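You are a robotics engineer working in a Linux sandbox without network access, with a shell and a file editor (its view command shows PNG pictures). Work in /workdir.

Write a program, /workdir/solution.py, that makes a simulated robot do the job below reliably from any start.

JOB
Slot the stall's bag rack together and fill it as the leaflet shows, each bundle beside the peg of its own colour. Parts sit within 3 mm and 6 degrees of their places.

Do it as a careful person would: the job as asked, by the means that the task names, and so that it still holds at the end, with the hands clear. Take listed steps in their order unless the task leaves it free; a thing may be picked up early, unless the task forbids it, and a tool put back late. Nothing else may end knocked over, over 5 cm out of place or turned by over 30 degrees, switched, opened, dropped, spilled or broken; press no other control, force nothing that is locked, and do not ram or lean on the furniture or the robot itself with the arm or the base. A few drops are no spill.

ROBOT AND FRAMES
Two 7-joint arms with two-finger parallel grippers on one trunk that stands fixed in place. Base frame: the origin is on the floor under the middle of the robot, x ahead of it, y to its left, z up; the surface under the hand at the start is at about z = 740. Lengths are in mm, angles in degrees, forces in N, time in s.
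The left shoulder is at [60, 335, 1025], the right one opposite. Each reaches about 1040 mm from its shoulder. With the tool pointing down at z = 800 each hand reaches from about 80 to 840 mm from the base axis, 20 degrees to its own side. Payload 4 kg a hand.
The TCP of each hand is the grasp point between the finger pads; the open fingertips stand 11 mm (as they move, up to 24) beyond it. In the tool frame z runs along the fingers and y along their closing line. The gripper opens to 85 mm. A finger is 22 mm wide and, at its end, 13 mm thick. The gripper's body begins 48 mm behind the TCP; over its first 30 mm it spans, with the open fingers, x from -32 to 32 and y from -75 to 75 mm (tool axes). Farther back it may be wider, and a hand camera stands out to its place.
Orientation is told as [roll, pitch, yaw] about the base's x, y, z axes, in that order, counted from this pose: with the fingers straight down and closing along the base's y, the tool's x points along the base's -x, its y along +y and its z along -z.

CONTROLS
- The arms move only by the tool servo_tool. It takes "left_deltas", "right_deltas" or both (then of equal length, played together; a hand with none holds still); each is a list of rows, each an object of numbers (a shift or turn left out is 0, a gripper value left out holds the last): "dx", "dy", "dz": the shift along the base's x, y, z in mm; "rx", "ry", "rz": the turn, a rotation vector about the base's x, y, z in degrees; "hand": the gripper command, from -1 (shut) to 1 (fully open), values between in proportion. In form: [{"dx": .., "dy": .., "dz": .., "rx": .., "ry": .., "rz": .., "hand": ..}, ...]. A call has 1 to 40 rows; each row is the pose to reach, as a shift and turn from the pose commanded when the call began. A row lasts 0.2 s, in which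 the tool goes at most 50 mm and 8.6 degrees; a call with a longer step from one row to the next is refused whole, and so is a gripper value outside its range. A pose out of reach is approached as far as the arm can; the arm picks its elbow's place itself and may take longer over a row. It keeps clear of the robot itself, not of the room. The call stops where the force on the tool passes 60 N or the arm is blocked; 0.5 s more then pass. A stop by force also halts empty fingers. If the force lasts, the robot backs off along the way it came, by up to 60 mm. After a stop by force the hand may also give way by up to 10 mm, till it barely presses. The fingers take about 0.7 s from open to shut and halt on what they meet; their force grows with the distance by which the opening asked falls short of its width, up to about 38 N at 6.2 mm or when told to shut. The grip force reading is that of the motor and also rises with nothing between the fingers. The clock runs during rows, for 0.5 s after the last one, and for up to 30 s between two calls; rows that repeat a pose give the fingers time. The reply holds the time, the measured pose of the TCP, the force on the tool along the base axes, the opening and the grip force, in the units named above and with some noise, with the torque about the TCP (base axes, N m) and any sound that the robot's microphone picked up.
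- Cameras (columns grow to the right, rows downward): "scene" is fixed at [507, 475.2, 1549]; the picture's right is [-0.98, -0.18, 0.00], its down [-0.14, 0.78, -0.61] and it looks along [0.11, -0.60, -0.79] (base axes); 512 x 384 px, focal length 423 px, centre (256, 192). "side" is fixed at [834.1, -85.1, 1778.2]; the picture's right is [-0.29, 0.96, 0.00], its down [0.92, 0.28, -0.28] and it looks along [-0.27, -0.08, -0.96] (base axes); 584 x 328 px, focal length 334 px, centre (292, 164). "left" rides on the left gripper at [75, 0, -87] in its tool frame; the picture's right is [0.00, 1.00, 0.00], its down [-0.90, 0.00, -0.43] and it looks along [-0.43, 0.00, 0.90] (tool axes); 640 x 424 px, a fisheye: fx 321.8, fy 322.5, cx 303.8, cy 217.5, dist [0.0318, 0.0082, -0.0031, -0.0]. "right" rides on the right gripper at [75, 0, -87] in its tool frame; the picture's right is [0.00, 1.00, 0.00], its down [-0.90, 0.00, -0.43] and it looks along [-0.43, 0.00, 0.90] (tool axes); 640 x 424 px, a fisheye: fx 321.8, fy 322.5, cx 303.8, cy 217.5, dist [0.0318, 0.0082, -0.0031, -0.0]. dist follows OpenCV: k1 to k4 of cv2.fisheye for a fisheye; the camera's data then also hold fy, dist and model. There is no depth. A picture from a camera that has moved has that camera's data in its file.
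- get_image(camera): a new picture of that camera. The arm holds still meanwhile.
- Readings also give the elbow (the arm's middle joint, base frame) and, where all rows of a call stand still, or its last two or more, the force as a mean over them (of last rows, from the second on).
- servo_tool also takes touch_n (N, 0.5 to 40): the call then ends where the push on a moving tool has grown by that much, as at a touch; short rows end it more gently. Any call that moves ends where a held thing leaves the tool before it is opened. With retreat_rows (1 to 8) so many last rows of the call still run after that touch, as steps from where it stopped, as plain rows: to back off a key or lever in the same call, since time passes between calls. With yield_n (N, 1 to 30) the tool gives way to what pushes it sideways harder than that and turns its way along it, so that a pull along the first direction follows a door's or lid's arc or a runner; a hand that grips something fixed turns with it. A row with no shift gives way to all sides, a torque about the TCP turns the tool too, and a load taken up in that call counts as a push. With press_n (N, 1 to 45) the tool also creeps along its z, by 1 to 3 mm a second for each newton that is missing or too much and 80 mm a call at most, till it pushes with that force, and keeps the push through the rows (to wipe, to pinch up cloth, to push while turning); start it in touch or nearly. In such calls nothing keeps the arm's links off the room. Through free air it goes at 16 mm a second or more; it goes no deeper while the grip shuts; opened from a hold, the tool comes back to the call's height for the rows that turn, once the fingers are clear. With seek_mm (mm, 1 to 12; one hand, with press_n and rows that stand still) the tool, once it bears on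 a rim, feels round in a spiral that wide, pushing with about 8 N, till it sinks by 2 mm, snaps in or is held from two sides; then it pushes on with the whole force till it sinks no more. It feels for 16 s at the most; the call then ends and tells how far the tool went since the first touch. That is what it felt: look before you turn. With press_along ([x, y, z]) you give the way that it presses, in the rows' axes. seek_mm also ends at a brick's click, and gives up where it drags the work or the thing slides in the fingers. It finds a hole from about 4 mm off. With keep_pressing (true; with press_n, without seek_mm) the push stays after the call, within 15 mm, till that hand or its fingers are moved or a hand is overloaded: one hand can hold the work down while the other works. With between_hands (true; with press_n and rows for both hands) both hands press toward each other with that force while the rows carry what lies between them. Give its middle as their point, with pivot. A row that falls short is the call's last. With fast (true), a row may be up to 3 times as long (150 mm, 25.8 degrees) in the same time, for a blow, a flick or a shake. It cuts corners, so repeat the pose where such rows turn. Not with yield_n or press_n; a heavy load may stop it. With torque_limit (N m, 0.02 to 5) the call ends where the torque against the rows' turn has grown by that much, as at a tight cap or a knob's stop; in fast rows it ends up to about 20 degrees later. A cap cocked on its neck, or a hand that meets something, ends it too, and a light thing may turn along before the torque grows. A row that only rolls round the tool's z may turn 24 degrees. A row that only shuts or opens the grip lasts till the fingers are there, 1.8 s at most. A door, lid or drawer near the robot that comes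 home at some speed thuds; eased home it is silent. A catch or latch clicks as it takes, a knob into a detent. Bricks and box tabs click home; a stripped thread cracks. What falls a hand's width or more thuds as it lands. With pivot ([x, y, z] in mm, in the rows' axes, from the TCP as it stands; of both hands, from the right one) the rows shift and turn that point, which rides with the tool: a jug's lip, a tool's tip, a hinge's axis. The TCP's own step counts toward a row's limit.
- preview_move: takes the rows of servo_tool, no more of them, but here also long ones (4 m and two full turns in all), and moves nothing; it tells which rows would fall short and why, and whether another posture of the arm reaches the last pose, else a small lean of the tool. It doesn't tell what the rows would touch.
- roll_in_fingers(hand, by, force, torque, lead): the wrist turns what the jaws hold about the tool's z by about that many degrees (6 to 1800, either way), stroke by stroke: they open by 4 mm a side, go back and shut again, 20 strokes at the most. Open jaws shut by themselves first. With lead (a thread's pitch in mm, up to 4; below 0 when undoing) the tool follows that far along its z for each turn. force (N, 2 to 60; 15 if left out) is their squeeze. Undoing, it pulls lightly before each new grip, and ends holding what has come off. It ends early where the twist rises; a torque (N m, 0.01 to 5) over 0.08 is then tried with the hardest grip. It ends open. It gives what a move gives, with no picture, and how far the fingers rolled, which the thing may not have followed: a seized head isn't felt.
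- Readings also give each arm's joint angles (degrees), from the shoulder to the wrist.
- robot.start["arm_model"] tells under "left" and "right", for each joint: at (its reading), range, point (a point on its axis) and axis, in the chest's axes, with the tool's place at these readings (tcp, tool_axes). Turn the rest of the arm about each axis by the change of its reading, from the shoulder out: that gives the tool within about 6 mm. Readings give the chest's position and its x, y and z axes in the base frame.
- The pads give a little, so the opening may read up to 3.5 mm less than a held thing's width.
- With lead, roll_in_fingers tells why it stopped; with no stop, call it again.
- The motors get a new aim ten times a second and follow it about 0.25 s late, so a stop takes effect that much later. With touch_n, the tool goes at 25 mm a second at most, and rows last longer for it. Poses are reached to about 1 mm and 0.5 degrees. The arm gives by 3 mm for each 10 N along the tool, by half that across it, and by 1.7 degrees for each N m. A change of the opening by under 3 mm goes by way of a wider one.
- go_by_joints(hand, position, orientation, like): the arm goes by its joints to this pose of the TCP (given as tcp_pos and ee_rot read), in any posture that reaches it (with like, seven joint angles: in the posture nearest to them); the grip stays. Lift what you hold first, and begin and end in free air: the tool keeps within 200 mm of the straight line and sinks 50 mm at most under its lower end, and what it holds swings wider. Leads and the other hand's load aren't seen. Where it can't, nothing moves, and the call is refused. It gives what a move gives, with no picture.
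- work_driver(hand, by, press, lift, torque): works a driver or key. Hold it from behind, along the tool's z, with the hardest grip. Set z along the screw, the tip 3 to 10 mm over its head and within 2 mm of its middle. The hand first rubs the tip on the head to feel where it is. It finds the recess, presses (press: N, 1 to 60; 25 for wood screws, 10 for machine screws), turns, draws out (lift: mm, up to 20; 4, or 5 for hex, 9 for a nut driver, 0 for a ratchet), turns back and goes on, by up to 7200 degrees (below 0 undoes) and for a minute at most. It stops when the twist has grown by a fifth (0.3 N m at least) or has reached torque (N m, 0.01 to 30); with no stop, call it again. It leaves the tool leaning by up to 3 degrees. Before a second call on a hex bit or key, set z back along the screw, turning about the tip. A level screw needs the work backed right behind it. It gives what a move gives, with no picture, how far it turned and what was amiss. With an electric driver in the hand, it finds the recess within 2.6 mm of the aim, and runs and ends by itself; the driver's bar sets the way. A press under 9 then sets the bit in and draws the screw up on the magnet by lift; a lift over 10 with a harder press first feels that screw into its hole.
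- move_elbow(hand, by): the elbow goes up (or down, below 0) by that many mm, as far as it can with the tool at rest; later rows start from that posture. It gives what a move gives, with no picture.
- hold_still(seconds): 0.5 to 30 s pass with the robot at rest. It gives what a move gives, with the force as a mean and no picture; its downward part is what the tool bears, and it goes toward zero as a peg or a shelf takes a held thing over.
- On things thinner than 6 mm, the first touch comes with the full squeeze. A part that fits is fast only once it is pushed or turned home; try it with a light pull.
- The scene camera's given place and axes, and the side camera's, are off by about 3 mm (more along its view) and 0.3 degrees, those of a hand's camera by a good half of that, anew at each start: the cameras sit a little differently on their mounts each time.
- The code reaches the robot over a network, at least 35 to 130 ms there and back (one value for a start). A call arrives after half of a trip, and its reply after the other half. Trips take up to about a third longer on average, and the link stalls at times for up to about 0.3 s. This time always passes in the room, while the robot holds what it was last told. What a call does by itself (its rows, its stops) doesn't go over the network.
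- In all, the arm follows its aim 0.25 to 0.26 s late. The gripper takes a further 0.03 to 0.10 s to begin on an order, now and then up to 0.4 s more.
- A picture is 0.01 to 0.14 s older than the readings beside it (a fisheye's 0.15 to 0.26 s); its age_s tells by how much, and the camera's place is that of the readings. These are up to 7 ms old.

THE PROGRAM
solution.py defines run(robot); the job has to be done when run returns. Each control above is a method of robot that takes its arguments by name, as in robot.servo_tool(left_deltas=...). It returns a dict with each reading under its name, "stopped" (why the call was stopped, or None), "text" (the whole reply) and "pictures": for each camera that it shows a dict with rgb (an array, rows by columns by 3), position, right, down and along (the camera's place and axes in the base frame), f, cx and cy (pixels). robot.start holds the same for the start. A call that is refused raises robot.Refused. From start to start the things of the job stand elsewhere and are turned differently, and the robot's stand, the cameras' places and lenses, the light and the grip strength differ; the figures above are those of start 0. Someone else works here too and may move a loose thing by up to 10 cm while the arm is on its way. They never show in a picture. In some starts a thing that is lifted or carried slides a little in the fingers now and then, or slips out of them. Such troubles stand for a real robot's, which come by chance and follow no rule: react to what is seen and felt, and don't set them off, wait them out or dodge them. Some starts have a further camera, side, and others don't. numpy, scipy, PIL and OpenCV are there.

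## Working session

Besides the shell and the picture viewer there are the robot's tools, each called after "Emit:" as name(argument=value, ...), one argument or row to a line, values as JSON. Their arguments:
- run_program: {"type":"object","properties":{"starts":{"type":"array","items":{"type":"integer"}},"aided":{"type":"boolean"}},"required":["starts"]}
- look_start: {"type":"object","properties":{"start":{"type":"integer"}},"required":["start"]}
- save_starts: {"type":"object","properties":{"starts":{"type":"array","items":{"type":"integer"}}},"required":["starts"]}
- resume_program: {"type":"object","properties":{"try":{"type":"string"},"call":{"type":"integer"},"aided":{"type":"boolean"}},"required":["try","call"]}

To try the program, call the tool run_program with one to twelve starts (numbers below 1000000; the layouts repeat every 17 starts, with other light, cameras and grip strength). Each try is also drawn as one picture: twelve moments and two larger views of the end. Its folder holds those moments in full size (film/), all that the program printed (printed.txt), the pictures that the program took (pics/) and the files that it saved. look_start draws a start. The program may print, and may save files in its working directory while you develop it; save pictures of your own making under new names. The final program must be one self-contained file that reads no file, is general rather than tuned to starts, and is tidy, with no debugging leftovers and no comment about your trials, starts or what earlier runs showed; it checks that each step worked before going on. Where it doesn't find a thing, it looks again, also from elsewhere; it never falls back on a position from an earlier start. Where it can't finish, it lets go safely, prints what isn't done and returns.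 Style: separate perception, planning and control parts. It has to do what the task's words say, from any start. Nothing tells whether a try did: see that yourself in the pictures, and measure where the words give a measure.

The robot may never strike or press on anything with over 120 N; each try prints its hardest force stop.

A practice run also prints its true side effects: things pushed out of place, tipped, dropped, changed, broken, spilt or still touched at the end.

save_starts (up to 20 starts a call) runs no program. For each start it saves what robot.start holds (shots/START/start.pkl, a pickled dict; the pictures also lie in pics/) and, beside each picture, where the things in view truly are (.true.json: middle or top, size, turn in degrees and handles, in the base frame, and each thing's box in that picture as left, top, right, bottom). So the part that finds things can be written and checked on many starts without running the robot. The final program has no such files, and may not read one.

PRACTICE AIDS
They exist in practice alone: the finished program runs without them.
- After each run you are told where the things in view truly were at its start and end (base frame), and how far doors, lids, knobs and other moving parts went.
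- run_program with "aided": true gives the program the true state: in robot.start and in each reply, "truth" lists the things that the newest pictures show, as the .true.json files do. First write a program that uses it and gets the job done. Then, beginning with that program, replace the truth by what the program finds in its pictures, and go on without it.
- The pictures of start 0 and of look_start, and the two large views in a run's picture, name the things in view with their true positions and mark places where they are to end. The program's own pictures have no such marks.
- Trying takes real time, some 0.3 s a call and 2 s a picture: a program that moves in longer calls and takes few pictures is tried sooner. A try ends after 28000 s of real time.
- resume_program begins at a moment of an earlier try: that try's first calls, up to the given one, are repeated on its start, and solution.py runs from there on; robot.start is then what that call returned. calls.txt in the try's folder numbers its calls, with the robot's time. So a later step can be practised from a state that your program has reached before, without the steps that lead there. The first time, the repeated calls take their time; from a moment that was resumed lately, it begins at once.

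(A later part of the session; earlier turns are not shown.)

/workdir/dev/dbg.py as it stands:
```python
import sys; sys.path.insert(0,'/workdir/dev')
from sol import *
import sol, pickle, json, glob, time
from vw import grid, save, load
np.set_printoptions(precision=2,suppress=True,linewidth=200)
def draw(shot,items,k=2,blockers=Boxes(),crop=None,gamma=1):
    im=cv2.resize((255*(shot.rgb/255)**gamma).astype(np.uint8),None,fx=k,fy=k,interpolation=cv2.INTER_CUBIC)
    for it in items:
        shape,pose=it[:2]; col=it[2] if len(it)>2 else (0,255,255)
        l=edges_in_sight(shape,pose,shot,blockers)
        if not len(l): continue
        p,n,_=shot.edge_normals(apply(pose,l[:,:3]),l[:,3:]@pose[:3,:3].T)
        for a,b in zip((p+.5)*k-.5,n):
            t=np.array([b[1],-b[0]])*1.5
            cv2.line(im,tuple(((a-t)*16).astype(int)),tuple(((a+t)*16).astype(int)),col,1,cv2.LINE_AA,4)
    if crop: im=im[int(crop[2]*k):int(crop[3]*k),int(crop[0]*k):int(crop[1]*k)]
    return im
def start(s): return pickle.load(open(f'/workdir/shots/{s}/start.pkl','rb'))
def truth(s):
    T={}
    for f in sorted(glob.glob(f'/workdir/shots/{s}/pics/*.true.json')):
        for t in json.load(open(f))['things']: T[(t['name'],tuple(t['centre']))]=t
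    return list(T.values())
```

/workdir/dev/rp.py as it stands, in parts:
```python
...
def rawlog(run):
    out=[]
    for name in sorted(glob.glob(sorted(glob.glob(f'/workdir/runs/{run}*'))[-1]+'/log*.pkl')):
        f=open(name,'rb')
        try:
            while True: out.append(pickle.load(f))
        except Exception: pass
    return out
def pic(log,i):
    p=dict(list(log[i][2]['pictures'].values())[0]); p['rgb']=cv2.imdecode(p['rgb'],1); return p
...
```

```bash
cd /workdir; head -150 runs/022_start132/dbg.txt | cut -c1-210
```

```text
[0] MOVE red bundle right pick  ('rack', [0.0, 72.0, 52.0], (21.0, np.float64(0.0))) pad [-0.  0. 40.] [ 0.  0. -1.] 20 t 1083.7
[1]    servo right [-10.5  -4.2 -14.8  -0.3  -0.5   1. ] [ 0.6 -0.6 -0.1] 
[1] Setback: the right hand fell short
[1] MOVE red bundle right pick  ('rack', [0.0, 72.0, 52.0], (21.0, np.float64(0.0))) pad [-0.  0. 40.] [ 0.  0. -1.] 24 t 1084.4
[3]    confirm red bundle (0.7, 63, array([-1. , -0.1, -0.3, -0. , -0. , -0.4]))
[6]    width 34.2
[8]    servo left [-1.   3.5 -8.   1.5 -1.4 -1.4] [-0.2  0.2  0. ] 
[10]    unwound left [-16.4  12.7   3.9  95.1  -0.8  72.3   0.4] None
[15]    register [(0.82, 425, array([-1.2, -0.2,  0.2,  0.5])), (0.63, 468, array([ 2.1,  0.4, -0.5,  0.7]))]
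[15]    in hand red bundle 164 (0.86, array([0.4, 0.3, 0. ])) (0.87, array([ 0.6,  0.4, -0.1])) 
[15]    change [ 5.1 -0.4  0.1 -0.1 -0.  -0.5]
[18]    register [(0.84, 411, array([-0. ,  0.6, -0.5, -0.1])), (0.64, 467, array([ 3.5,  0.6, -0.6,  0.2]))]
[18]    in hand red bundle 163 (0.85, array([ 0.1, -0.4, -0.1])) (0.84, array([ 0.2, -0.4, -0.2])) 
[18]    change [-0.   0.6  0.2 -0.   0.1  0.1]
[21]    register [(0.81, 416, array([ 0.6, -0.4, -0.6,  0. ])), (0.64, 457, array([ 3.4, -0.1, -0.4,  0.3]))]
[21]    in hand red bundle 163 (0.86, array([-0.1,  0.6,  0. ])) (0.82, array([ 0.2,  0.8, -0.3])) 
[21]    change [ 2.2 -0.4  1.2 -0.  -0.   0. ]
[24]    register [(0.78, 387, array([ 0. , -0.4,  0.8, -0. ])), (0.63, 437, array([2.6, 0.3, 0. , 0.3]))]
[24]    in hand red bundle 119 (0.86, array([ 0.2,  0. , -0.1])) (0.8, array([ 0.8,  0.2, -0.7])) 
[24]    change [ 2.9 -0.3 -0.8  0.   0.1 -0.1]
[27]    register [(0.77, 372, array([-0.5,  1.4, -1. ,  0.1])), (0.65, 443, array([ 2.8,  0.8, -0.3,  0.3]))]
[27]    in hand red bundle 142 (0.88, array([ 0. , -0.1, -0. ])) (0.87, array([-0.1, -0.1,  0.1])) 
[27]    change [ 0.6  1.4  0.9  0.1  0.  -0.1]
[30]    register [(0.73, 376, array([ 0.4, -0. ,  0.7,  0.1])), (0.65, 451, array([ 3.1, -0.7,  0. ,  0.3]))]
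[30]    in hand red bundle 123 (0.82, array([-0.2,  0.3, -0. ])) (0.83, array([ 0.1,  0.4, -0.4])) 
[30]    change [-0.5 -0.1 -0.4  0.   0.  -0.1]
[34]    register [(0.75, 377, array([-0.1, -1. , -0.4, -0.2])), (0.66, 450, array([ 2.9, -0.6, -0.3,  0.1]))]
[34]    in hand red bundle 120 (0.88, array([ 0.3, -0.3,  0. ])) (0.86, array([ 0.4, -0.4, -0.1])) 
[34]    home True [ 0.1  0.9 -0.1  0.   0.   0.2]
[38]    register [(0.72, 517, array([-0.6,  0.3,  0.2,  0. ])), (0.62, 477, array([ 2.7,  0.3, -0.5,  0.3]))]
[38]    verify red bundle 0.84 173 [-3.7  1.4 -0.  -0.   0.  -0.2]
[38] OFF red bundle [-3.7  1.4 -0.  -0.   0.  -0.2]
[38] Setback: the red bundle does not sit right
[38] MOVE red bundle right   ('rack', [0.0, 72.0, 52.0], None) pad [-94.  -0.  46.] [ 0.  0. -1.] 0 t 1141.6
[40]    register [(0.83, 435, array([ 1.5, -1.2,  0.3,  0.1]))]
[46]    register [(0.8, 509, array([-0.4,  0.8,  0.1, -0. ]))]
[46]    verify red bundle 0.86 101 [-3.4  1.3 -0.2 -0.   0.  -0.1]
[46] OFF red bundle [-3.4  1.3 -0.2 -0.   0.  -0.1]
[46] MOVE red bundle right   ('rack', [0.0, 72.0, 52.0], None) pad [-94.  -0.  46.] [ 0.  0. -1.] 0 t 1161.0
[48]    register [(0.84, 444, array([-0.1,  0. ,  0.6, -0.2]))]
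[54]    register [(0.8, 509, array([ 0.1,  0.2, -0.6,  0.3]))]
[54]    verify red bundle 0.83 104 [-0.9  1.7 -0.3 -0.   0.1 -0. ]
[54] MOVE green bundle right pick  ('rack', [0.0, 24.0, 52.0], (0.0, np.float64(0.04))) pad [20.  0. 36.] [ 0.  0. -1.] 8 t 1176.4
[56]    confirm green bundle (0.78, 73, array([-0.2,  0.2, -0.4, -0. , -0. , -0.1]))
[59]    width 33.9
[65]    register [(0.71, 366, array([ 0.1,  0.3, -0.1, -0.1])), (0.68, 507, array([ 1.5, -0.9,  0.2,  0.2]))]
[65]    in hand green bundle 151 (0.83, array([0.2, 0.5, 0.2])) (0.86, array([-0.2,  0.5,  0.6])) 
[65]    change [ 0.2  0.2  0.5  0.1 -0.2  0.1]
[68]    register [(0.7, 341, array([-0.4,  0.4,  0.6,  0. ])), (0.64, 490, array([ 1.3, -1.2,  0.1,  0.3]))]
[68]    in hand green bundle 145 (0.88, array([ 0., -0.,  0.])) (0.88, array([ 0., -0.,  0.])) 
[68]    change [ 0.5  0.4 -0.6  0.  -0.  -0. ]
[71]    register [(0.77, 218, array([-0.7, -0.7,  0.7, -0. ])), (0.65, 432, array([ 1.7, -1.4,  0.1,  0.2]))]
[71]    in hand green bundle 99 (0.87, array([-0.1,  0.2,  0. ])) (0.88, array([-0.3,  0.2,  0.1])) 
[71]    change [ 0.7 -0.6 -0.6 -0.  -0.  -0.1]
[74]    register [(0.81, 208, array([ 0.5,  0.8, -0.5, -0. ])), (0.66, 421, array([ 2.7, -0.6, -0.2,  0.2]))]
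[74]    in hand green bundle 100 (0.86, array([-0.1, -0. ,  0.1])) (0.85, array([-0.4,  0. ,  0.4])) 
[74]    change [-0.5  0.9  0.4  0.  -0.1 -0.1]
[77]    register [(0.82, 206, array([ 0.2,  0.4, -0.1,  0.1])), (0.65, 421, array([ 2.1, -1.5, -0. ,  0.3]))]
[77]    in hand green bundle 100 (0.84, array([-0.1,  0.1,  0.1])) (0.84, array([-0.6,  0.2,  0.5])) 
[77]    change [-0.2  0.4  0.2 -0.  -0.1 -0.1]
[79]    servo right [ -0.3  -0.3 -12.7  -0.1   0.6  -0.1] [ 0.3  0.  -2. ] stopped in row 7 (right hand): the force on the tool changed by as much as was asked; the 
[79]    short 0.7 [0.8 0.2 0.7]
[81]    register [(0.8, 205, array([-0.3, -0.6,  0.7, -0.2])), (0.66, 416, array([ 1.8, -2.1, -0.1,  0.3]))]
[81]    in hand green bundle 96 (0.86, array([-0.1,  0.1,  0. ])) (0.85, array([-0.4,  0.2,  0.2])) 
[81]    home True [-0.2 -0.2  0.3  0.1  0.6  0.2]
[85]    register [(0.69, 394, array([-0.3, -0.7, -1.2,  0.1])), (0.67, 496, array([ 2.3, -1.5, -0.9,  0.4]))]
[85]    verify green bundle 0.88 152 [ 0.2  0.2 -0.2 -0.  -0.1  0.3]
[85] MOVE purple bundle right pick  ('rack', [0.0, -24.0, 52.0], (0.0, np.float64(0.04))) pad [-0.  0. 36.] [ 0.  0. -1.] 7 t 1223.3
[87]    confirm purple bundle (0.75, 65, array([-0.7,  0.6, -0. ,  0. , -0. ,  0. ]))
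[90]    width 34.1
[97]    register [(0.68, 281, array([1.3, 1.1, 0.8, 0.1])), (0.64, 269, array([ 1.9,  3.1, -0.6,  0.1]))]
[97]    in hand purple bundle 172 (0.8, array([ 0.5,  1. , -0. ])) (0.74, array([ 0.7,  1.5, -0.3])) 
[97]    change [-3.7  1.1  0.3 -0.1  0.  -0. ]
[100]    register [(0.67, 291, array([ 0.6, -0.2, -0.4, -0.1])), (0.6, 198, array([ 0.4,  2.9, -0.6, -0.1]))]
[100]    in hand purple bundle 148 (0.72, array([ 0.1, -0.4, -0.1])) (0.71, array([ 0.1, -0.5, -0.1])) 
[100]    change [-3.3 -0.5 -0.  -0.2  0.1  0. ]
[103]    register [(0.83, 211, array([ 0.3, -0.5,  0.4, -0.1])), (0.6, 197, array([-0.2,  2.9, -0.4,  0. ]))]
[103]    in hand purple bundle 115 (0.76, array([ 0. ,  0.3, -0.1])) (0.77, array([ 0.1,  0.4, -0.1])) 
[103]    change [-3.1 -0.5 -0.1  0.   0.1  0. ]
[106]    register [(0.79, 217, array([-0.9,  0.3, -0.5,  0.2])), (0.6, 199, array([-0.5,  3.4, -0.6,  0.2]))]
[106]    in hand purple bundle 114 (0.73, array([-0.1, -0.5, -0.1])) (0.73, array([-0.1, -0.5, -0.1])) 
[106]    change [ 0.6  0.3  0.1 -0.   0.1 -0.2]
[108]    servo right [ -0.6  -0.  -10.3  -0.    0.    0.2] [ 0.2  0.  -1.6] stopped in row 7 (right hand): the force on the tool changed by as much as was asked; the 
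[108]    short -1.7 [ 0.5  0.7 -1.7]
[110]    register [(0.79, 190, array([ 0.8, -0.1, -0.8, -0.1])), (0.58, 198, array([ 0.5,  2.9, -0.4, -0. ]))]
[110]    in hand purple bundle 112 (0.8, array([ 0.1,  0.4, -0.1])) (0.78, array([ 0.3,  0.4, -0.3])) 
[110]    home True [ 0.  -0.5 -0.4  0.1 -0.  -0.1]
[114]    register [(0.69, 343, array([ 0.4, -0.4,  0.5, -0. ])), (0.63, 224, array([-0.3,  2.3, -0.3,  0. ]))]
[114]    verify purple bundle 0.85 149 [ 2.5 -0.6 -0.2 -0.  -0.   0. ]
[114] OFF purple bundle [ 2.5 -0.6 -0.2 -0.  -0.   0. ]
[114] Setback: the purple bundle does not sit right
[114] MOVE purple bundle left   ('rack', [0.0, -24.0, 52.0], None) pad [94. -0. 46.] [ 0.  0. -1.] 0 t 1276.8
[118]    register [(0.91, 330, array([-1.3, -0.3, -0.5,  0.2]))]
[124]    register [(0.89, 433, array([-0.4, -0.2,  0.4, -0. ]))]
[124]    verify purple bundle 0.89 102 [ 1.   0.1 -0.1 -0.1 -0.   0.1]
[124] MOVE orange bundle right pick  ('rack', [0.0, -72.0, 52.0], (0.0, np.float64(0.04))) pad [-0.  0. 36.] [ 0.  0. -1.] 7 t 1303.6
[126]    confirm orange bundle (0.85, 62, array([ 0.3, -0.2, -0.1, -0. ,  0. , -0.9]))
[129]    width 34.1
[137]    register [(0.58, 182, array([ 0.7,  0.6, -0.2, -0. ])), (0.82, 242, array([-0.2,  2.9, -0.6, -0.2]))]
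[137]    in hand orange bundle 169 (0.74, array([ 0.3, -0.2, -0. ])) (0.73, array([ 0.4, -0.2, -0.1])) 
[137]    change [-0.3  0.6  0.  -0.1  0.   0.1]
[140]    register [(0.56, 217, array([-0.9, -0.3,  0.2, -0.1])), (0.78, 183, array([-0.9,  2.5, -0.1, -0.3]))]
[140]    in hand orange bundle 151 (0.72, array([ 0.1, -0.1, -0.1])) (0.7, array([ 0.2, -0. , -0.3])) 
[140]    change [ 1.1 -0.4 -0.3 -0.1  0.1  0.2]
[143]    register [(0.74, 178, array([1.2, 0.2, 0.6, 0. ])), (0.78, 183, array([-0. ,  2.8, -0.2, -0.1]))]
[143]    in hand orange bundle 110 (0.71, array([-0.1, -0. ,  0. ])) (0.73, array([-0.2, -0.1,  0.1])) 
[143]    change [-1.3  0.2 -0.7 -0.  -0.   0.1]
[146]    register [(0.71, 185, array([ 0. ,  0.2, -0.2,  0. ])), (0.78, 183, array([-1.2,  3.1, -0.3, -0.1]))]
[146]    in hand orange bundle 110 (0.65, array([-0.1, -0. ,  0.1])) (0.68, array([-0.2, -0.1,  0.3])) 
[146]    change [-0.   0.2  0.2 -0.  -0.1  0. ]
[148]    servo right [  1.1   0.  -12.7   0.1   0.2  -0.1] [-0.2  0.2 -3. ] stopped in row 6 (right hand): the force on the tool changed by as much as was asked; the 
[148]    short 0.7 [ 0.6 -1.2  0.7]
[150]    register [(0.76, 183, array([-1.5,  0. ,  0.3, -0. ])), (0.78, 183, array([-1.2,  2.7, -0.2, -0.1]))]
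[150]    in hand orange bundle 114 (0.71, array([ 0. , -0.1, -0. ])) (0.71, array([ 0.2, -0.6, -0.4])) 
[150]    home True [ 0.2 -0.7  0.3 -0.1  0.2  0.1]
[154]    register [(0.75, 257, array([ 1. , -0.8,  0.1,  0. ])), (0.78, 184, array([ 0.3,  2.9, -0.3, -0.1]))]
[154]    verify orange bundle 0.78 150 [ 0.2 -1.4 -0.3 -0.  -0.  -0.3]
[158]    unwound right [-18.1  12.6   2.   95.1  -0.7  72.2   0.2] None
[162]    verify red peg 0.79 98 [ 2.9 10.5 -1.4 -7.6 90.6  7.5]
[162] OFF red peg [ 2.9 10.5 -1.4 -7.6 90.6  7.5]
[162]    verify green peg 1.0 38 [ 0.1  1.1 -1.5 -0.1  0.   0. ]
[162]    verify purple peg 0.97 37 [ 0.6  0.3 -1.1 -0.1  0.   0. ]
[162]    confirm orange peg None
[162] Setback: the orange peg is no longer in its place
[185]    confirm red peg (0.68, 111, array([ 0.3, -2.1, -1. ,  2.9,  0.1, -0. ]))
[185]    confirm post None
[185]    confirm post None
[185]    confirm sign None
[185] missing ['post', 'sign'] ['table', 'rack', 'leaflet', 'bar', 'stand']
[185]    fallen (13, 0.62, [429, -82, 855], 133) (11, 0.48, [680, -86, 768], 83) (10, 0.67, [429, -79, 858], 47) (10, 0.59, [434, -96, 856], 47)
[197]    fallen (138, 0.81, [329, -93, 749], 90) (118, 0.74, [329, -93, 749], 90) (93, 0.71, [328, -93, 749], 90) (92, 0.68, [329, -93, 749], 90)
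[197] FOUND post (array([329., -93., 749.]), array([-1.,  0.,  0.]), 'table', True, 21)
[197]    fallen (50, 0.93, [427, -54, 855], 43) (45, 0.87, [413, -56, 857], 47) (27, 0.79, [413, -56, 857], 133) (19, 0.68, [427, -54, 855], 138)
[209]    fallen (222, 0.83, [428, -55, 855], 42) (99, 0.64, [428, -55, 854], 138) (44, 0.49, [413, -58, 858], 48) (35, 0.54, [456, -67, 868], 71)
[209] FOUND sign (array([428., -55., 856.]), array([-0.67,  0.  ,  0.74]), 'table', True, 70)
[209] MOVE sign right pick  None pad [ 0.  0. 23.] [ 0.4  0.  -0.9] 1 t 1519.5
[211]    confirm sign (0.94, 100, array([-0.4,  0.1, -1.5, -0.1,  0.4, -0. ]))
[214]    sounded [ 0.1 -1.2  4.3  0.2 -0.   0. ] 0.6
[216]    width 4.0
[222]    examine sign 0 (0.73, 152, array([ 1.9, -0.4, -1.1, -0.5, -0.2, -0.2])) (0.65, 185, array([ 2.4,  1. ,  1.6, -1.6, -0.1,  0. ]))
[222]    way round [28.2  3.4]
[222] MOVE sign right   ('stand', [0.0, -60.0, 41.0], (0.0, np.float64(0.0))) pad [-1.  0. 21.] [ 0.4  0.  -0.9] 2 t 1582.3
[230]    register [(0.89, 206, array([-0.3,  0.9,  1.4,  0.2])), (0.89, 187, array([-0.3,  1.8,  1.3, -0. ]))]
[230]    in hand sign 135 (0.84, array([-0.8,  0.1,  0.1])) (0.84, array([-0.9,  0.1,  0.2])) 
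[230]    change [-1.1  0.8 -0.9 -0.1 -0.1 -0.1]
[233]    register [(0.88, 215, array([ 0.3, -0. ,  0.4, -0.2])), (0.81, 167, array([ 0.1,  1.1,  0.5, -0.2]))]
[233]    in hand sign 144 (0.82, array([-0.5, -0.4,  0.1])) (0.81, array([-0.6, -0.5,  0.2])) 
[233]    change [-0.8 -0.1 -0.5  0.1 -0.1  0.2]
[235]    servo right [ -3.9   1.5 -10.6   0.2   0.1   0.1] [0.4 0.6 0.3] stopped in row 12 (right hand): the force on the tool changed by as much as was asked; the
[235]    short -0.8 [-1.4 -1.  -0.8]
```

```bash
cd /workdir/dev; cat > b4.py <<'E'
from rp import *
log=rawlog('022_start132')
for i in range(151,166):
    n,kw,rep=log[i]
    if n=='get_image': print(i,n,kw,[(t['name'][:12],t['centre'],t['tilt']) for t in rep.get('truth',[]) if 'sign' in t['name'] or 'peg' in t['name']]); continue
    rows=kw.get('left_deltas') or kw.get('right_deltas') or []
    print(i,n,[k for k in kw],len(rows),rows[-1:] or kw,'\n    L',rep['left_tcp_pos'],rep['left_ee_rot'],'R',rep['right_tcp_pos'],rep['right_ee_rot'],rep['right_joint angles'],rep['left_joint angles'],rep['stopped'],[l for l in rep['text'].split('\n') if 'sound' in l or 'heard' in l or 'thud' in l])
ims=[pic(log,i)['rgb'] for i in range(151,166) if log[i][0]=='get_image']
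cv2.imwrite('/tmp/b4.png',np.vstack([np.hstack(ims[:2]),np.hstack(ims[2:4])])[...,::-1])
E
OMP_NUM_THREADS=1 python3 b4.py | cut -c1-420; sed -n 1,110p ../src/50_reach.py
```

```text
151 servo_tool ['right_deltas'] 2 [{'dx': 0.0, 'dy': 0.0, 'dz': 0.0, 'rx': -0.0, 'ry': -0.0, 'rz': 0.0, 'hand': -0.08235294117647063}] 
    L [485.5, 35.3, 1038.2] [-29.0, -29.9, 28.0] R [632.9, -66.9, 865.0] [2.7, 0.0, 90.0] [25.1, 54.5, 2.8, 53.0, -3.5, 74.9, -112.5] [28.9, 9.2, -16.6, 113.4, 44.7, 26.3, 80.2] None []
152 servo_tool ['right_deltas', 'touch_n'] 13 [{'dx': 0.0, 'dy': 0.0, 'dz': 45.0, 'rx': -0.0, 'ry': -0.0, 'rz': -0.0}] 
    L [485.6, 35.2, 1038.2] [-29.0, -29.9, 28.0] R [633.3, -67.1, 908.7] [2.7, 0.0, 90.0] [25.2, 52.5, 3.2, 49.0, -3.6, 81.0, -112.5] [28.9, 9.2, -16.6, 113.4, 44.7, 26.3, 80.2] None []
153 get_image {'camera': 'right'} [('stall sign', [427.0, -54.0, 854.0], 42), ('sign post', [428.0, 13.0, 832.0], 10), ('sign post', [328.0, -92.0, 748.0], 90), ('orange marke', [414.0, -221.0, 763.0], 0), ('purple marke', [579.0, 52.0, 765.0], 0)]
154 get_image {'camera': 'left'} [('stall sign', [427.0, -54.0, 854.0], 42), ('sign post', [428.0, 13.0, 832.0], 10), ('sign post', [328.0, -92.0, 748.0], 90), ('orange marke', [414.0, -221.0, 763.0], 0), ('purple marke', [579.0, 52.0, 765.0], 0)]
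155 servo_tool ['left_deltas'] 15 [{'dx': 27.559, 'dy': 40.914, 'dz': -48.297, 'rx': -11.139, 'ry': 41.748, 'rz': 66.819, 'hand': 1.0}] 
    L [513.7, 78.0, 989.9] [-0.1, 0.0, 90.0] R [633.2, -67.1, 908.6] [2.7, 0.0, 90.0] [25.2, 52.5, 3.2, 49.0, -3.6, 81.0, -112.5] [22.4, 31.7, -11.5, 74.6, 6.3, 74.1, 56.1] None []
156 get_image {'camera': 'left'} [('stall sign', [427.0, -54.0, 854.0], 42), ('sign post', [428.0, 13.0, 832.0], 10), ('sign post', [328.0, -92.0, 748.0], 90), ('orange marke', [414.0, -221.0, 763.0], 0), ('purple marke', [579.0, 52.0, 765.0], 0)]
157 servo_tool ['right_deltas', 'touch_n'] 28 [{'dx': -0.0, 'dy': 0.0, 'dz': 120.842, 'rx': -0.0, 'ry': -0.0, 'rz': -0.0}] 
    L [513.8, 78.0, 990.0] [-0.1, 0.0, 90.0] R [631.1, -68.6, 1030.2] [2.7, 0.0, 90.0] [24.9, 52.2, 4.0, 27.4, -4.2, 102.9, -113.3] [22.4, 31.7, -11.5, 74.6, 6.3, 74.1, 56.1] None []
158 go_by_joints ['hand', 'position', 'like', 'orientation'] 0 {'hand': 'right', 'position': [430.0, -459.9, 1030.0], 'like': [-15, 15, 0, 95, 0, 70, 0], 'orientation': [0.0, -1.2722218725854067e-14, 160.0]} 
    L [513.8, 78.0, 990.0] [-0.1, 0.0, 90.0] R [429.9, -460.5, 1030.3] [-0.3, 0.0, 159.8] [-18.1, 12.6, 2.0, 95.1, -0.7, 72.2, 0.2] [22.4, 31.7, -11.5, 74.6, 6.3, 74.1, 56.1] None []
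159 servo_tool ['left_deltas'] 16 [{'dx': 59.653, 'dy': -71.401, 'dz': 0.069, 'rx': -0.054, 'ry': 0.054, 'rz': 90.0, 'hand': 1.0}] 
    L [573.6, 4.0, 990.2] [0.1, 0.0, -180.0] R [430.1, -460.3, 1030.3] [-0.3, 0.0, 159.8] [-18.1, 12.7, 2.0, 95.1, -0.7, 72.3, 0.1] [35.7, 44.5, 8.7, 50.3, -6.1, 85.6, -29.1] None []
160 get_image {'camera': 'left'} [('stall sign', [427.0, -54.0, 854.0], 42), ('sign post', [428.0, 13.0, 832.0], 10), ('sign post', [328.0, -92.0, 748.0], 90), ('orange marke', [414.0, -221.0, 763.0], 0), ('purple marke', [579.0, 52.0, 765.0], 0)]
161 servo_tool ['left_deltas'] 16 [{'dx': -60.286, 'dy': -98.602, 'dz': -0.142, 'rx': 0.056, 'ry': 0.056, 'rz': 90.0, 'hand': 1.0}] 
    L [514.4, -94.1, 990.0] [0.0, -0.3, -89.9] R [430.0, -460.3, 1030.3] [-0.3, 0.0, 159.8] [-18.1, 12.7, 2.0, 95.1, -0.7, 72.3, 0.1] [52.2, 47.5, 26.0, 46.6, -19.2, 88.9, -123.7] None []
162 get_image {'camera': 'left'} [('stall sign', [427.0, -54.0, 854.0], 42), ('sign post', [428.0, 13.0, 832.0], 10), ('sign post', [328.0, -92.0, 748.0], 90), ('orange marke', [414.0, -221.0, 763.0], 0), ('purple marke', [579.0, 52.0, 765.0], 0)]
163 servo_tool ['left_deltas'] 20 [{'dx': -54.589, 'dy': 232.849, 'dz': -0.0, 'rx': 0.078, 'ry': -0.314, 'rz': -135.034, 'hand': 1.0}] 
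    L [458.1, 139.0, 989.1] [0.2, 0.2, 135.1] R [430.0, -460.3, 1030.3] [-0.3, 0.0, 159.8] [-18.1, 12.7, 2.0, 95.1, -0.7, 72.3, 0.1] [25.3, 20.8, 0.1, 91.5, -0.2, 67.5, 19.7] None []
164 servo_tool ['left_deltas'] 9 [{'dx': -17.237, 'dy': 77.497, 'dz': 0.64, 'rx': 0.205, 'ry': -0.085, 'rz': -45.082, 'hand': 1.0}] 
    L [441.6, 216.3, 989.1] [-0.3, 0.3, 90.2] R [430.1, -460.3, 1030.3] [-0.3, 0.0, 159.8] [-18.1, 12.7, 2.0, 95.1, -0.7, 72.3, 0.1] [10.6, 15.6, -7.2, 99.1, 2.0, 65.2, 71.4] None []
165 get_image {'camera': 'left'} [('stall sign', [427.0, -54.0, 854.0], 42), ('sign post', [428.0, 13.0, 832.0], 10), ('sign post', [328.0, -92.0, 748.0], 90), ('orange marke', [414.0, -221.0, 763.0], 0), ('purple marke', [579.0, 52.0, 765.0], 0)]

# ======================================================================================================
# Planning: reach and paths
# ======================================================================================================

class Arm:
    """What one arm can reach, judged with its elbow up."""

    def __init__(self, side, model, chest):
        joints = np.array(model['point'], float) + chest
        self.side, self.sign = side, 1.0 if side == 'left' else -1.0
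        self.shoulder = np.r_[joints[0, :2], joints[1, 2]]
        self.upper, self.fore = length(joints[3] - joints[1]), length(joints[5] - joints[3])
        self.hand = length(np.array(model['tcp']) + chest - joints[5])

    def posture(self, tools):
        """For tool poses: the wrist's place, its bend, the hand's spin from the middle of its range, the forearm."""
        fingers = tools[..., :3, 2]
        wrist = place_of(tools) - self.hand * fingers
        span = np.minimum(length(wrist - self.shoulder), self.upper + self.fore - 1e-3)[..., None]
        out = unit(wrist - self.shoulder)
        up = unit(Z - out * out[..., 2:])
        along = (self.upper ** 2 - self.fore ** 2 + span ** 2) / (2 * span)
        forearm = (span - along) * out - np.sqrt(np.maximum(self.upper ** 2 - along ** 2, 0)) * up
        hinge = -unit(np.cross(forearm, fingers))
        closing = tools[..., :3, 1]
        spin = np.degrees(np.arctan2(np.sum(np.cross(closing, hinge) * fingers, -1), np.sum(closing * hinge, -1)))
        return wrist, angle(forearm, fingers), spin, forearm

    def margin(self, tools, strict=True):
        """How far tool poses lie inside the arm's range, in mm of reach or their like; negative if outside."""
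        wrist, bend, spin, forearm = self.posture(tools)
        span = length(wrist - self.shoulder)
        limits = [self.upper + self.fore - 3 - span, span - 270, 3 * (112 - bend), wrist[..., 0] - 160]
        if strict:
            roll = angle(np.cross(Z, wrist - self.shoulder), np.cross(forearm, tools[..., :3, 2]))
            limits += [3 * (bend - 15), 2 * (145 - abs(spin)), 2 * (90 - roll), wrist[..., 0] - 190,
                       self.sign * wrist[..., 1] + 130]
        return np.min(limits, 0)

    def gaps(self, tools, body, others):
        """Clearance of the hand (a body in the tool frame) and of the forearm from other boxes, up to 80 mm."""
        wrist, _, _, forearm = self.posture(tools)
        along = [others.distances(wrist - share * forearm).min(1) - 50 for share in np.linspace(0, 1, 6)]
        return np.min([body.gaps(tools, others, 80.0), *along], 0)

    def parked(self):
        """A pose out to the arm's own side, from which the other arm is free to work."""
        return level(430, self.shoulder[1] + self.sign * 130, TABLE + 290, 180 + self.sign * 20) @ DOWN

    def pulled_in(self, tools):
        """Tool poses drawn level toward the shoulder as far as is needed to reach them."""
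        out = self.posture(tools)[0] - self.shoulder
        limit = np.sqrt(np.maximum((self.upper + self.fore - 3.5) ** 2 - out[..., 2] ** 2, 0))
        tools = tools.copy()
        tools[..., :2, 3] -= unit(out[..., :2]) * np.maximum(length(out[..., :2]) - limit, 0)[..., None]
        return tools

    def yaw_and_lean(self, tool, spin=None):
        """A tool pose as a yaw, counted on through the last joint's range, and a lean from the vertical."""
        lean = swing(-Z, tool[:3, 2])
        yaw = yaw_of(turn(-lean) @ tool @ DOWN)
        wrist, _, usual, _ = self.posture(tool)
        out = wrist - self.shoulder
        near = 180 + np.degrees(np.arctan2(out[1], out[0])) + (usual if spin is None else spin)
        return near + wrap(yaw - near), lean

    def between(self, start, goal, shares, spin=None):
        """Tool poses on the way from start to goal, turning the way round that the last joint allows."""
        (yaw0, lean0), (yaw1, lean1) = self.yaw_and_lean(start, spin), self.yaw_and_lean(goal)
        if angle(start[:3, 1], goal[:3, 1]) < 12 and spin is None:
            yaw1 = yaw0 + wrap(yaw1 - yaw0)
        shares = np.asarray(shares, float)[:, None]
        turns = (Rotation.from_rotvec(lean0 + shares * (lean1 - lean0), degrees=True)
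                 * Rotation.from_rotvec((yaw0 + shares * (yaw1 - yaw0)) * Z, degrees=True))
        poses = np.tile(np.eye(4), (len(shares), 1, 1))
        poses[:, :3, :3] = turns.as_matrix() @ DOWN[:3, :3]
        poses[:, :3, 3] = place_of(start) + shares * (place_of(goal) - place_of(start))
        return poses


def line(start, goal, count=12):
    """Poses on the straight way from start to goal."""
    return np.array([start @ twist(share * untwist(inv(start) @ goal)) for share in np.linspace(0, 1, count)])


def turned_between(poses):
    steps = poses[1:, :3, :3] @ poses[:-1, :3, :3].transpose(0, 2, 1)
    return np.degrees(Rotation.from_matrix(steps).magnitude())


def resample(poses, mm, degrees):
    """Rows along a finely sampled path, none longer than mm or degrees, eased in and out."""
    effort = np.maximum(length(np.diff(place_of(poses), axis=0)) / mm, turned_between(poses) / degrees)
    effort = np.r_[0, np.cumsum(effort + 1e-9)]
    total = effort[-1]
    if total <= 2.5:
        marks = np.linspace(0, total, int(np.ceil(total)) + 1)[1:]
    else:
        marks = np.r_[np.linspace(0.5, total - 0.5, int(np.ceil(total - 1)) + 1), total]
    rows = []
    for mark in marks:
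        i = int(np.clip(np.searchsorted(effort, mark), 1, len(effort) - 1))
        share = (mark - effort[i - 1]) / (effort[i] - effort[i - 1])
        rows.append(poses[i - 1] @ twist(share * untwist(inv(poses[i - 1]) @ poses[i])))
    return np.array(rows)
```

View /tmp/b4.png

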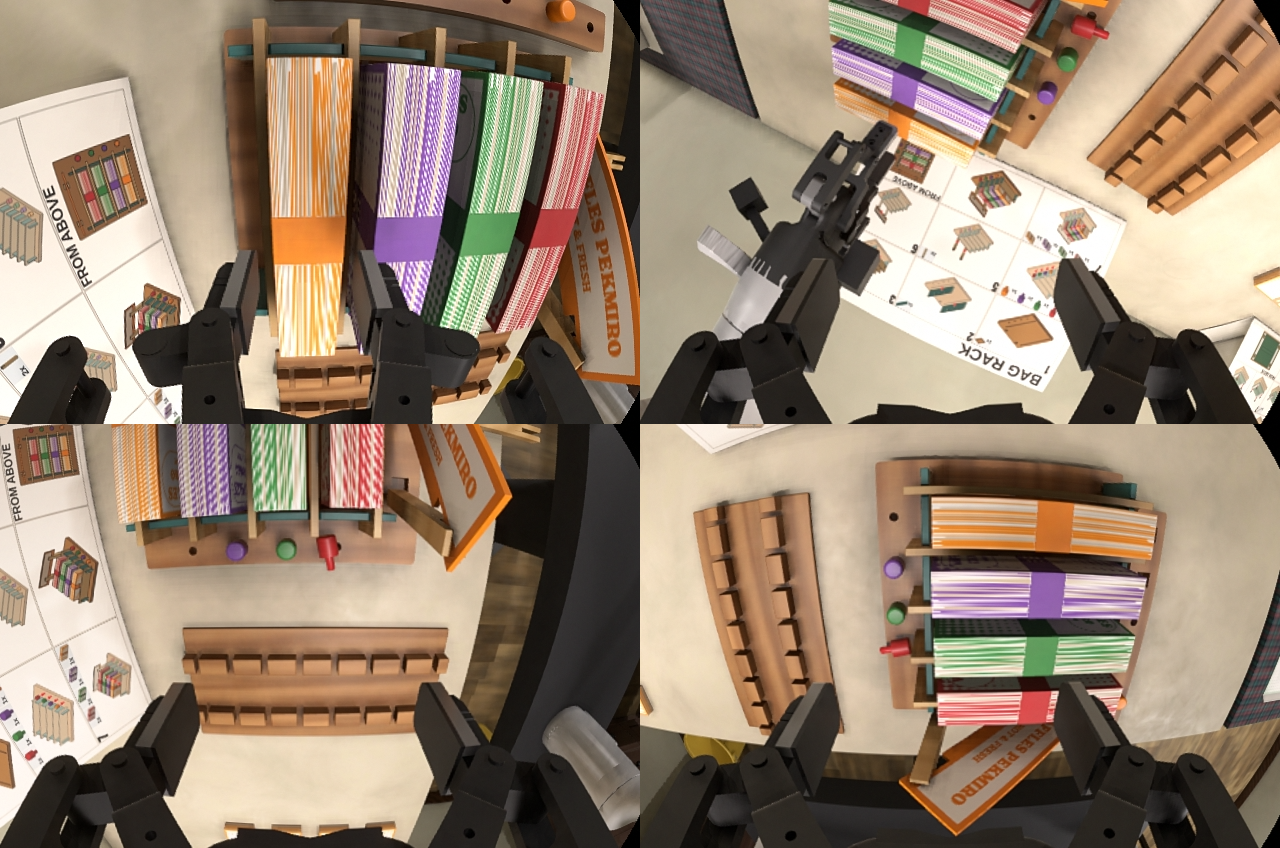

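```bash
cd /workdir/dev; cat > b5.py <<'E'
from rp import *
log=rawlog('022_start132')
for i in range(0,16):
    n,kw,rep=log[i]
    if rep.get('truth'): print(i,n,[(t['name'][:12],t['centre'],t['tilt']) for t in rep.get('truth',[]) if 'sign' in t['name'] or 'peg' in t['name']])
for i in range(38,55):
    n,kw,rep=log[i]
    if n=='get_image': print(i,[(t['name'][:12],t['centre']) for t in rep.get('truth',[]) if 'base' in t['name']]);continue
    rows=kw.get('left_deltas') or kw.get('right_deltas') or []
    print(i,len(rows),rows[-1:],rep['right_tcp_pos'],rep['right_ee_rot'],rep['right_wrist_force'],rep['right_width'],rep['stopped'])
E
OMP_NUM_THREADS=1 python3 b5.py | cut -c1-300; sed -n 150,420p ../runs/022_start132/dbg.txt | grep -E "MOVE|Setback|OFF|verify" | cut -c1-170
```

```text
0 start [('stall sign', [427.0, -54.0, 854.0], 42), ('sign post', [428.0, 13.0, 832.0], 10), ('sign post', [328.0, -92.0, 748.0], 90), ('orange marke', [414.0, -221.0, 763.0], 0), ('purple marke', [579.0, 52.0, 765.0], 0)]
1 servo_tool [('stall sign', [427.0, -54.0, 854.0], 42), ('sign post', [428.0, 13.0, 832.0], 10), ('sign post', [328.0, -92.0, 748.0], 90), ('orange marke', [414.0, -221.0, 763.0], 0), ('purple marke', [579.0, 52.0, 765.0], 0)]
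2 servo_tool [('stall sign', [427.0, -54.0, 854.0], 42), ('sign post', [428.0, 13.0, 832.0], 10), ('sign post', [328.0, -92.0, 748.0], 90), ('orange marke', [414.0, -221.0, 763.0], 0), ('purple marke', [579.0, 52.0, 765.0], 0)]
3 get_image [('stall sign', [427.0, -54.0, 854.0], 42), ('sign post', [428.0, 13.0, 832.0], 10), ('sign post', [328.0, -92.0, 748.0], 90), ('orange marke', [414.0, -221.0, 763.0], 0), ('purple marke', [579.0, 52.0, 765.0], 0)]
4 servo_tool [('stall sign', [427.0, -54.0, 854.0], 42), ('sign post', [428.0, 13.0, 832.0], 10), ('sign post', [328.0, -92.0, 748.0], 90), ('orange marke', [414.0, -221.0, 763.0], 0), ('purple marke', [579.0, 52.0, 765.0], 0)]
5 servo_tool [('stall sign', [427.0, -54.0, 854.0], 42), ('sign post', [428.0, 13.0, 832.0], 10), ('sign post', [328.0, -92.0, 748.0], 90), ('orange marke', [414.0, -221.0, 763.0], 0), ('purple marke', [579.0, 52.0, 765.0], 0)]
6 servo_tool [('stall sign', [427.0, -54.0, 854.0], 42), ('sign post', [428.0, 13.0, 832.0], 10), ('sign post', [328.0, -92.0, 748.0], 90), ('orange marke', [414.0, -221.0, 763.0], 0), ('purple marke', [579.0, 52.0, 765.0], 0)]
7 servo_tool [('stall sign', [427.0, -54.0, 854.0], 42), ('sign post', [428.0, 13.0, 832.0], 10), ('sign post', [328.0, -92.0, 748.0], 90), ('orange marke', [414.0, -221.0, 763.0], 0), ('purple marke', [579.0, 52.0, 765.0], 0)]
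8 servo_tool [('stall sign', [427.0, -54.0, 854.0], 42), ('sign post', [428.0, 13.0, 832.0], 10), ('sign post', [328.0, -92.0, 748.0], 90), ('orange marke', [414.0, -221.0, 763.0], 0), ('purple marke', [579.0, 52.0, 765.0], 0)]
9 servo_tool [('stall sign', [427.0, -54.0, 854.0], 42), ('sign post', [428.0, 13.0, 832.0], 10), ('sign post', [328.0, -92.0, 748.0], 90), ('orange marke', [414.0, -221.0, 763.0], 0), ('purple marke', [579.0, 52.0, 765.0], 0)]
10 go_by_joints [('stall sign', [427.0, -54.0, 854.0], 42), ('sign post', [428.0, 13.0, 832.0], 10), ('sign post', [328.0, -92.0, 748.0], 90), ('orange marke', [414.0, -221.0, 763.0], 0), ('purple marke', [579.0, 52.0, 765.0], 0)]
11 servo_tool [('stall sign', [427.0, -54.0, 854.0], 42), ('sign post', [428.0, 13.0, 832.0], 10), ('sign post', [328.0, -92.0, 748.0], 90), ('orange marke', [414.0, -221.0, 763.0], 0), ('purple marke', [579.0, 52.0, 765.0], 0)]
12 servo_tool [('stall sign', [427.0, -54.0, 854.0], 42), ('sign post', [428.0, 13.0, 832.0], 10), ('sign post', [328.0, -92.0, 748.0], 90), ('orange marke', [414.0, -221.0, 763.0], 0), ('purple marke', [579.0, 52.0, 765.0], 0)]
13 servo_tool [('stall sign', [427.0, -54.0, 854.0], 42), ('sign post', [428.0, 13.0, 832.0], 10), ('sign post', [328.0, -92.0, 748.0], 90), ('orange marke', [414.0, -221.0, 763.0], 0), ('purple marke', [579.0, 52.0, 765.0], 0)]
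14 get_image [('stall sign', [427.0, -54.0, 854.0], 42), ('sign post', [428.0, 13.0, 832.0], 10), ('sign post', [328.0, -92.0, 748.0], 90), ('orange marke', [414.0, -221.0, 763.0], 0), ('purple marke', [579.0, 52.0, 765.0], 0)]
15 get_image [('stall sign', [427.0, -54.0, 854.0], 42), ('sign post', [428.0, 13.0, 832.0], 10), ('sign post', [328.0, -92.0, 748.0], 90), ('orange marke', [414.0, -221.0, 763.0], 0), ('purple marke', [579.0, 52.0, 765.0], 0)]
38 [('rack base', [543.0, -55.0, 751.0])]
39 22 [{'dx': 0.77, 'dy': -105.234, 'dz': -16.087, 'rx': 0.082, 'ry': 0.079, 'rz': 89.655, 'hand': -1.0}] [482.7, -178.6, 917.0] [-0.1, 0.0, -179.7] [-0.9, 0.6, -0.1] 0.1 None
40 [('rack base', [543.0, -55.0, 751.0])]
41 12 [{'dx': 2.51, 'dy': 0.682, 'dz': -44.218, 'rx': -0.07, 'ry': -0.0, 'rz': 0.087}] [484.9, -176.5, 872.2] [-0.1, 0.0, -179.7] [0.2, -1.2, 0.3] 0.1 None
42 10 [{'dx': 0.453, 'dy': 12.91, 'dz': 0.5, 'rx': -0.063, 'ry': -0.0, 'rz': 0.06}] [488.0, -166.7, 874.6] [-0.1, 0.0, -179.7] [-0.6, -0.2, -0.1] 0.1 None
43 6 [{'dx': -1.058, 'dy': -12.797, 'dz': -0.783, 'rx': -0.049, 'ry': -0.0, 'rz': 0.046}] [484.9, -177.7, 873.5] [-0.1, 0.0, -179.7] [0.8, 0.3, 0.9] 0.1 None
44 18 [{'dx': 0.0, 'dy': -0.0, 'dz': 70.0, 'rx': 0.0, 'ry': -0.0, 'rz': -0.0}] [486.2, -178.7, 941.9] [-0.1, 0.0, -179.7] [0.4, 0.0, -0.3] 0.1 None
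45 2 [{'dx': 0.0, 'dy': 0.0, 'dz': 0.0, 'rx': 0.0, 'ry': -0.0, 'rz': 0.0, 'hand': 1.0}] [486.4, -178.6, 943.7] [-0.1, 0.0, -179.7] [0.8, -1.4, 0.4] 85.2 None
46 [('rack base', [543.0, -55.0, 751.0])]
47 3 [{'dx': -1.199, 'dy': -0.106, 'dz': -24.81, 'rx': -0.089, 'ry': -0.001, 'rz': 0.05, 'hand': -1.0}] [484.5, -177.0, 918.0] [0.3, -0.2, -179.4] [-0.1, 0.9, -0.2] 0.2 None
48 [('rack base', [543.0, -55.0, 751.0])]
49 12 [{'dx': -0.153, 'dy': -0.625, 'dz': -44.328, 'rx': 0.15, 'ry': -0.099, 'rz': -0.32}] [484.5, -180.3, 873.9] [0.2, 0.1, -179.6] [0.2, 0.1, 0.8] 0.2 None
50 11 [{'dx': -0.053, 'dy': 15.113, 'dz': -0.107, 'rx': 0.119, 'ry': 0.06, 'rz': -0.143}] [484.5, -163.8, 872.7] [0.2, 0.1, -179.6] [0.1, -1.0, 1.0] 0.2 None
51 6 [{'dx': 0.074, 'dy': -14.315, 'dz': 0.503, 'rx': 0.098, 'ry': 0.05, 'rz': -0.118}] [485.0, -178.8, 873.7] [0.2, 0.2, 180.0] [-0.7, 0.2, -0.8] 0.2 None
52 18 [{'dx': 0.0, 'dy': 0.0, 'dz': 70.0, 'rx': -0.0, 'ry': -0.0, 'rz': 0.0}] [484.3, -178.3, 945.5] [0.2, 0.2, 180.0] [-0.3, 0.1, -0.3] 0.2 None
53 2 [{'dx': 0.0, 'dy': 0.0, 'dz': 0.0, 'rx': 0.0, 'ry': -0.0, 'rz': -0.0, 'hand': 1.0}] [484.4, -178.7, 945.3] [-0.1, 0.0, 179.8] [-0.9, 0.0, -0.8] 85.2 None
54 [('rack base', [543.0, -55.0, 751.0])]
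[242] Setback: the sign is not where it was put
[278] MOVE sign left pick  None pad [ 0.  0. 23.] [ 0.  0. -1.] 0 t 1716.1
[290] MOVE sign left   ('stand', [0.0, -140.0, 41.0], (0.0, np.float64(0.0))) pad [ 5.  1. 23.] [ 0.  0. -1.] 0 t 1771.5
[292] Setback: the sign slipped out
[343] MOVE post left pick  None pad [ -3.  -0. -30.] [1. 0. 0.] 10 t 1922.4
[355] MOVE post right pick offer ('bar', [78.0, 0.0, 56.0], (0.0, np.float64(0.0))) pad [ 0.  0. 42.] [ 0.  0. -1.] 22 t 1978.2
[385]    verify post 0.75 138 [-0.2  0.6 -0.3 -0.2 -0.1 -1.1]
[385] MOVE post left pick  None pad [ -3.   0. -30.] [1. 0. 0.] 12 t 2034.7
[398] MOVE post right pick offer ('bar', [130.0, 0.0, 56.0], (0.0, np.float64(0.0))) pad [ 0.  0. 42.] [ 0.  0. -1.] 22 t 2065.3
[437]    verify post 0.54 127 [ 0.1 -0.3 -0.3  0.5  0.1 -0.6]
[437] MOVE sign left pick  None pad [20. -1.  0.] [-0.  1.  0.] 13 t 2172.3
[449] MOVE sign right pick offer ('stand', [0.0, 100.0, 41.0], (0.0, np.float64(0.0))) pad [39.  0.  9.] [-0.3  0.  -0.9] 28 t 2204.8
[482]    verify sign 0.81 210 [ -0.3  -0.5  -0.5 179.5   0.4   0.5]
[482] OFF sign [ -0.3  -0.5  -0.5 179.5   0.4   0.5]
[482] Setback: the sign does not sit right
[482] MOVE sign left pick  None pad [-22.  -0. -23.] [0. 0. 1.] 7 t 2268.1
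[490] Setback: the fingers met something on their way to the sign
[514] MOVE sign left pick  None pad [ 22.  -0. -23.] [0. 0. 1.] 7 t 2342.3
[526] MOVE sign right pick offer ('stand', [0.0, 60.0, 41.0], (0.0, np.float64(0.0))) pad [-21.   0.   9.] [-0.5  0.  -0.9] 30 t 2381.1
[557]    verify sign 0.54 191 [-2.6  0.3  2.1 -0.   0.   0. ]
[557] MOVE red peg left pick  None pad [  3.   0. -27.] [-0.9  0.   0.5] 11 t 2448.4
[570] MOVE red peg right pick offer ('rack', [122.0, 72.0, 10.0], (0.0, np.float64(0.0))) pad [-4.  0.  4.] [ 0.1  0.  -1. ] 27 t 2480.9
[605]    verify red peg 0.94 52 [ 0.   0.4 -0.8  0.2 -0.2  0. ]
[605] MOVE orange peg right pick  ('rack', [122.0, -72.0, 10.0], (0.0, np.float64(0.0))) pad [-4.  0.  4.] [ 0.1  0.  -1. ] 8 t 2551.3
[631]    verify orange peg 0.91 53 [ 0.6  0.2 -1.   1.  -0.   0. ]
[631] MOVE post right pick  ('rack', [-60.0, 132.0, 56.0], (0.0, np.float64(0.0))) pad [ 0.  0. 42.] [ 0.  0. -1.] 0 t 2596.8
[654]    verify post 0.91 100 [ 0.3  0.4 -0.3 -0.1  0.1 -0.6]
[654] MOVE post right pick  ('rack', [60.0, 132.0, 56.0], (0.0, np.float64(0.0))) pad [ 0.  0. 42.] [ 0.  0. -1.] 0 t 2637.3
[679]    verify post 0.85 129 [-0.5  0.1  0.3 -0.1 -0.3 -0.5]
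[679] MOVE sign left pick  ('rack', [0.0, 132.0, 123.0], (0.0, np.float64(0.0))) pad [-20.   0.   9.] [ 0.  0. -1.] 3 t 2686.0
[684] Setback: the sign has moved
[684] MOVE sign left pick  ('rack', [0.0, 132.0, 123.0], (0.0, np.float64(0.0))) pad [20.  0.  9.] [ 0.  0. -1.] 5 t 2696.4
[712]    verify sign 0.82 201 [ 0.5  0.6 -0.2 -0.2  0.2  0.1]
[718]    verify red peg 1.0 72 [ 0.2  0.7 -0.2 -1.   0.3  0. ]
[718]    verify green peg 1.0 50 [-0.3  0.9 -0.3  0.   0.2 -0. ]
[718]    verify purple peg 0.9 67 [ 0.3  0.3 -0.4  0.4 -0.7  0. ]
[718]    verify orange peg 0.97 73 [ 0.3 -0.5  0.1  0.1  0.5 -0. ]
[718]    verify post 0.92 83 [-0.1 -0.8 -0.7 -0.6  0.2  0.2]
```

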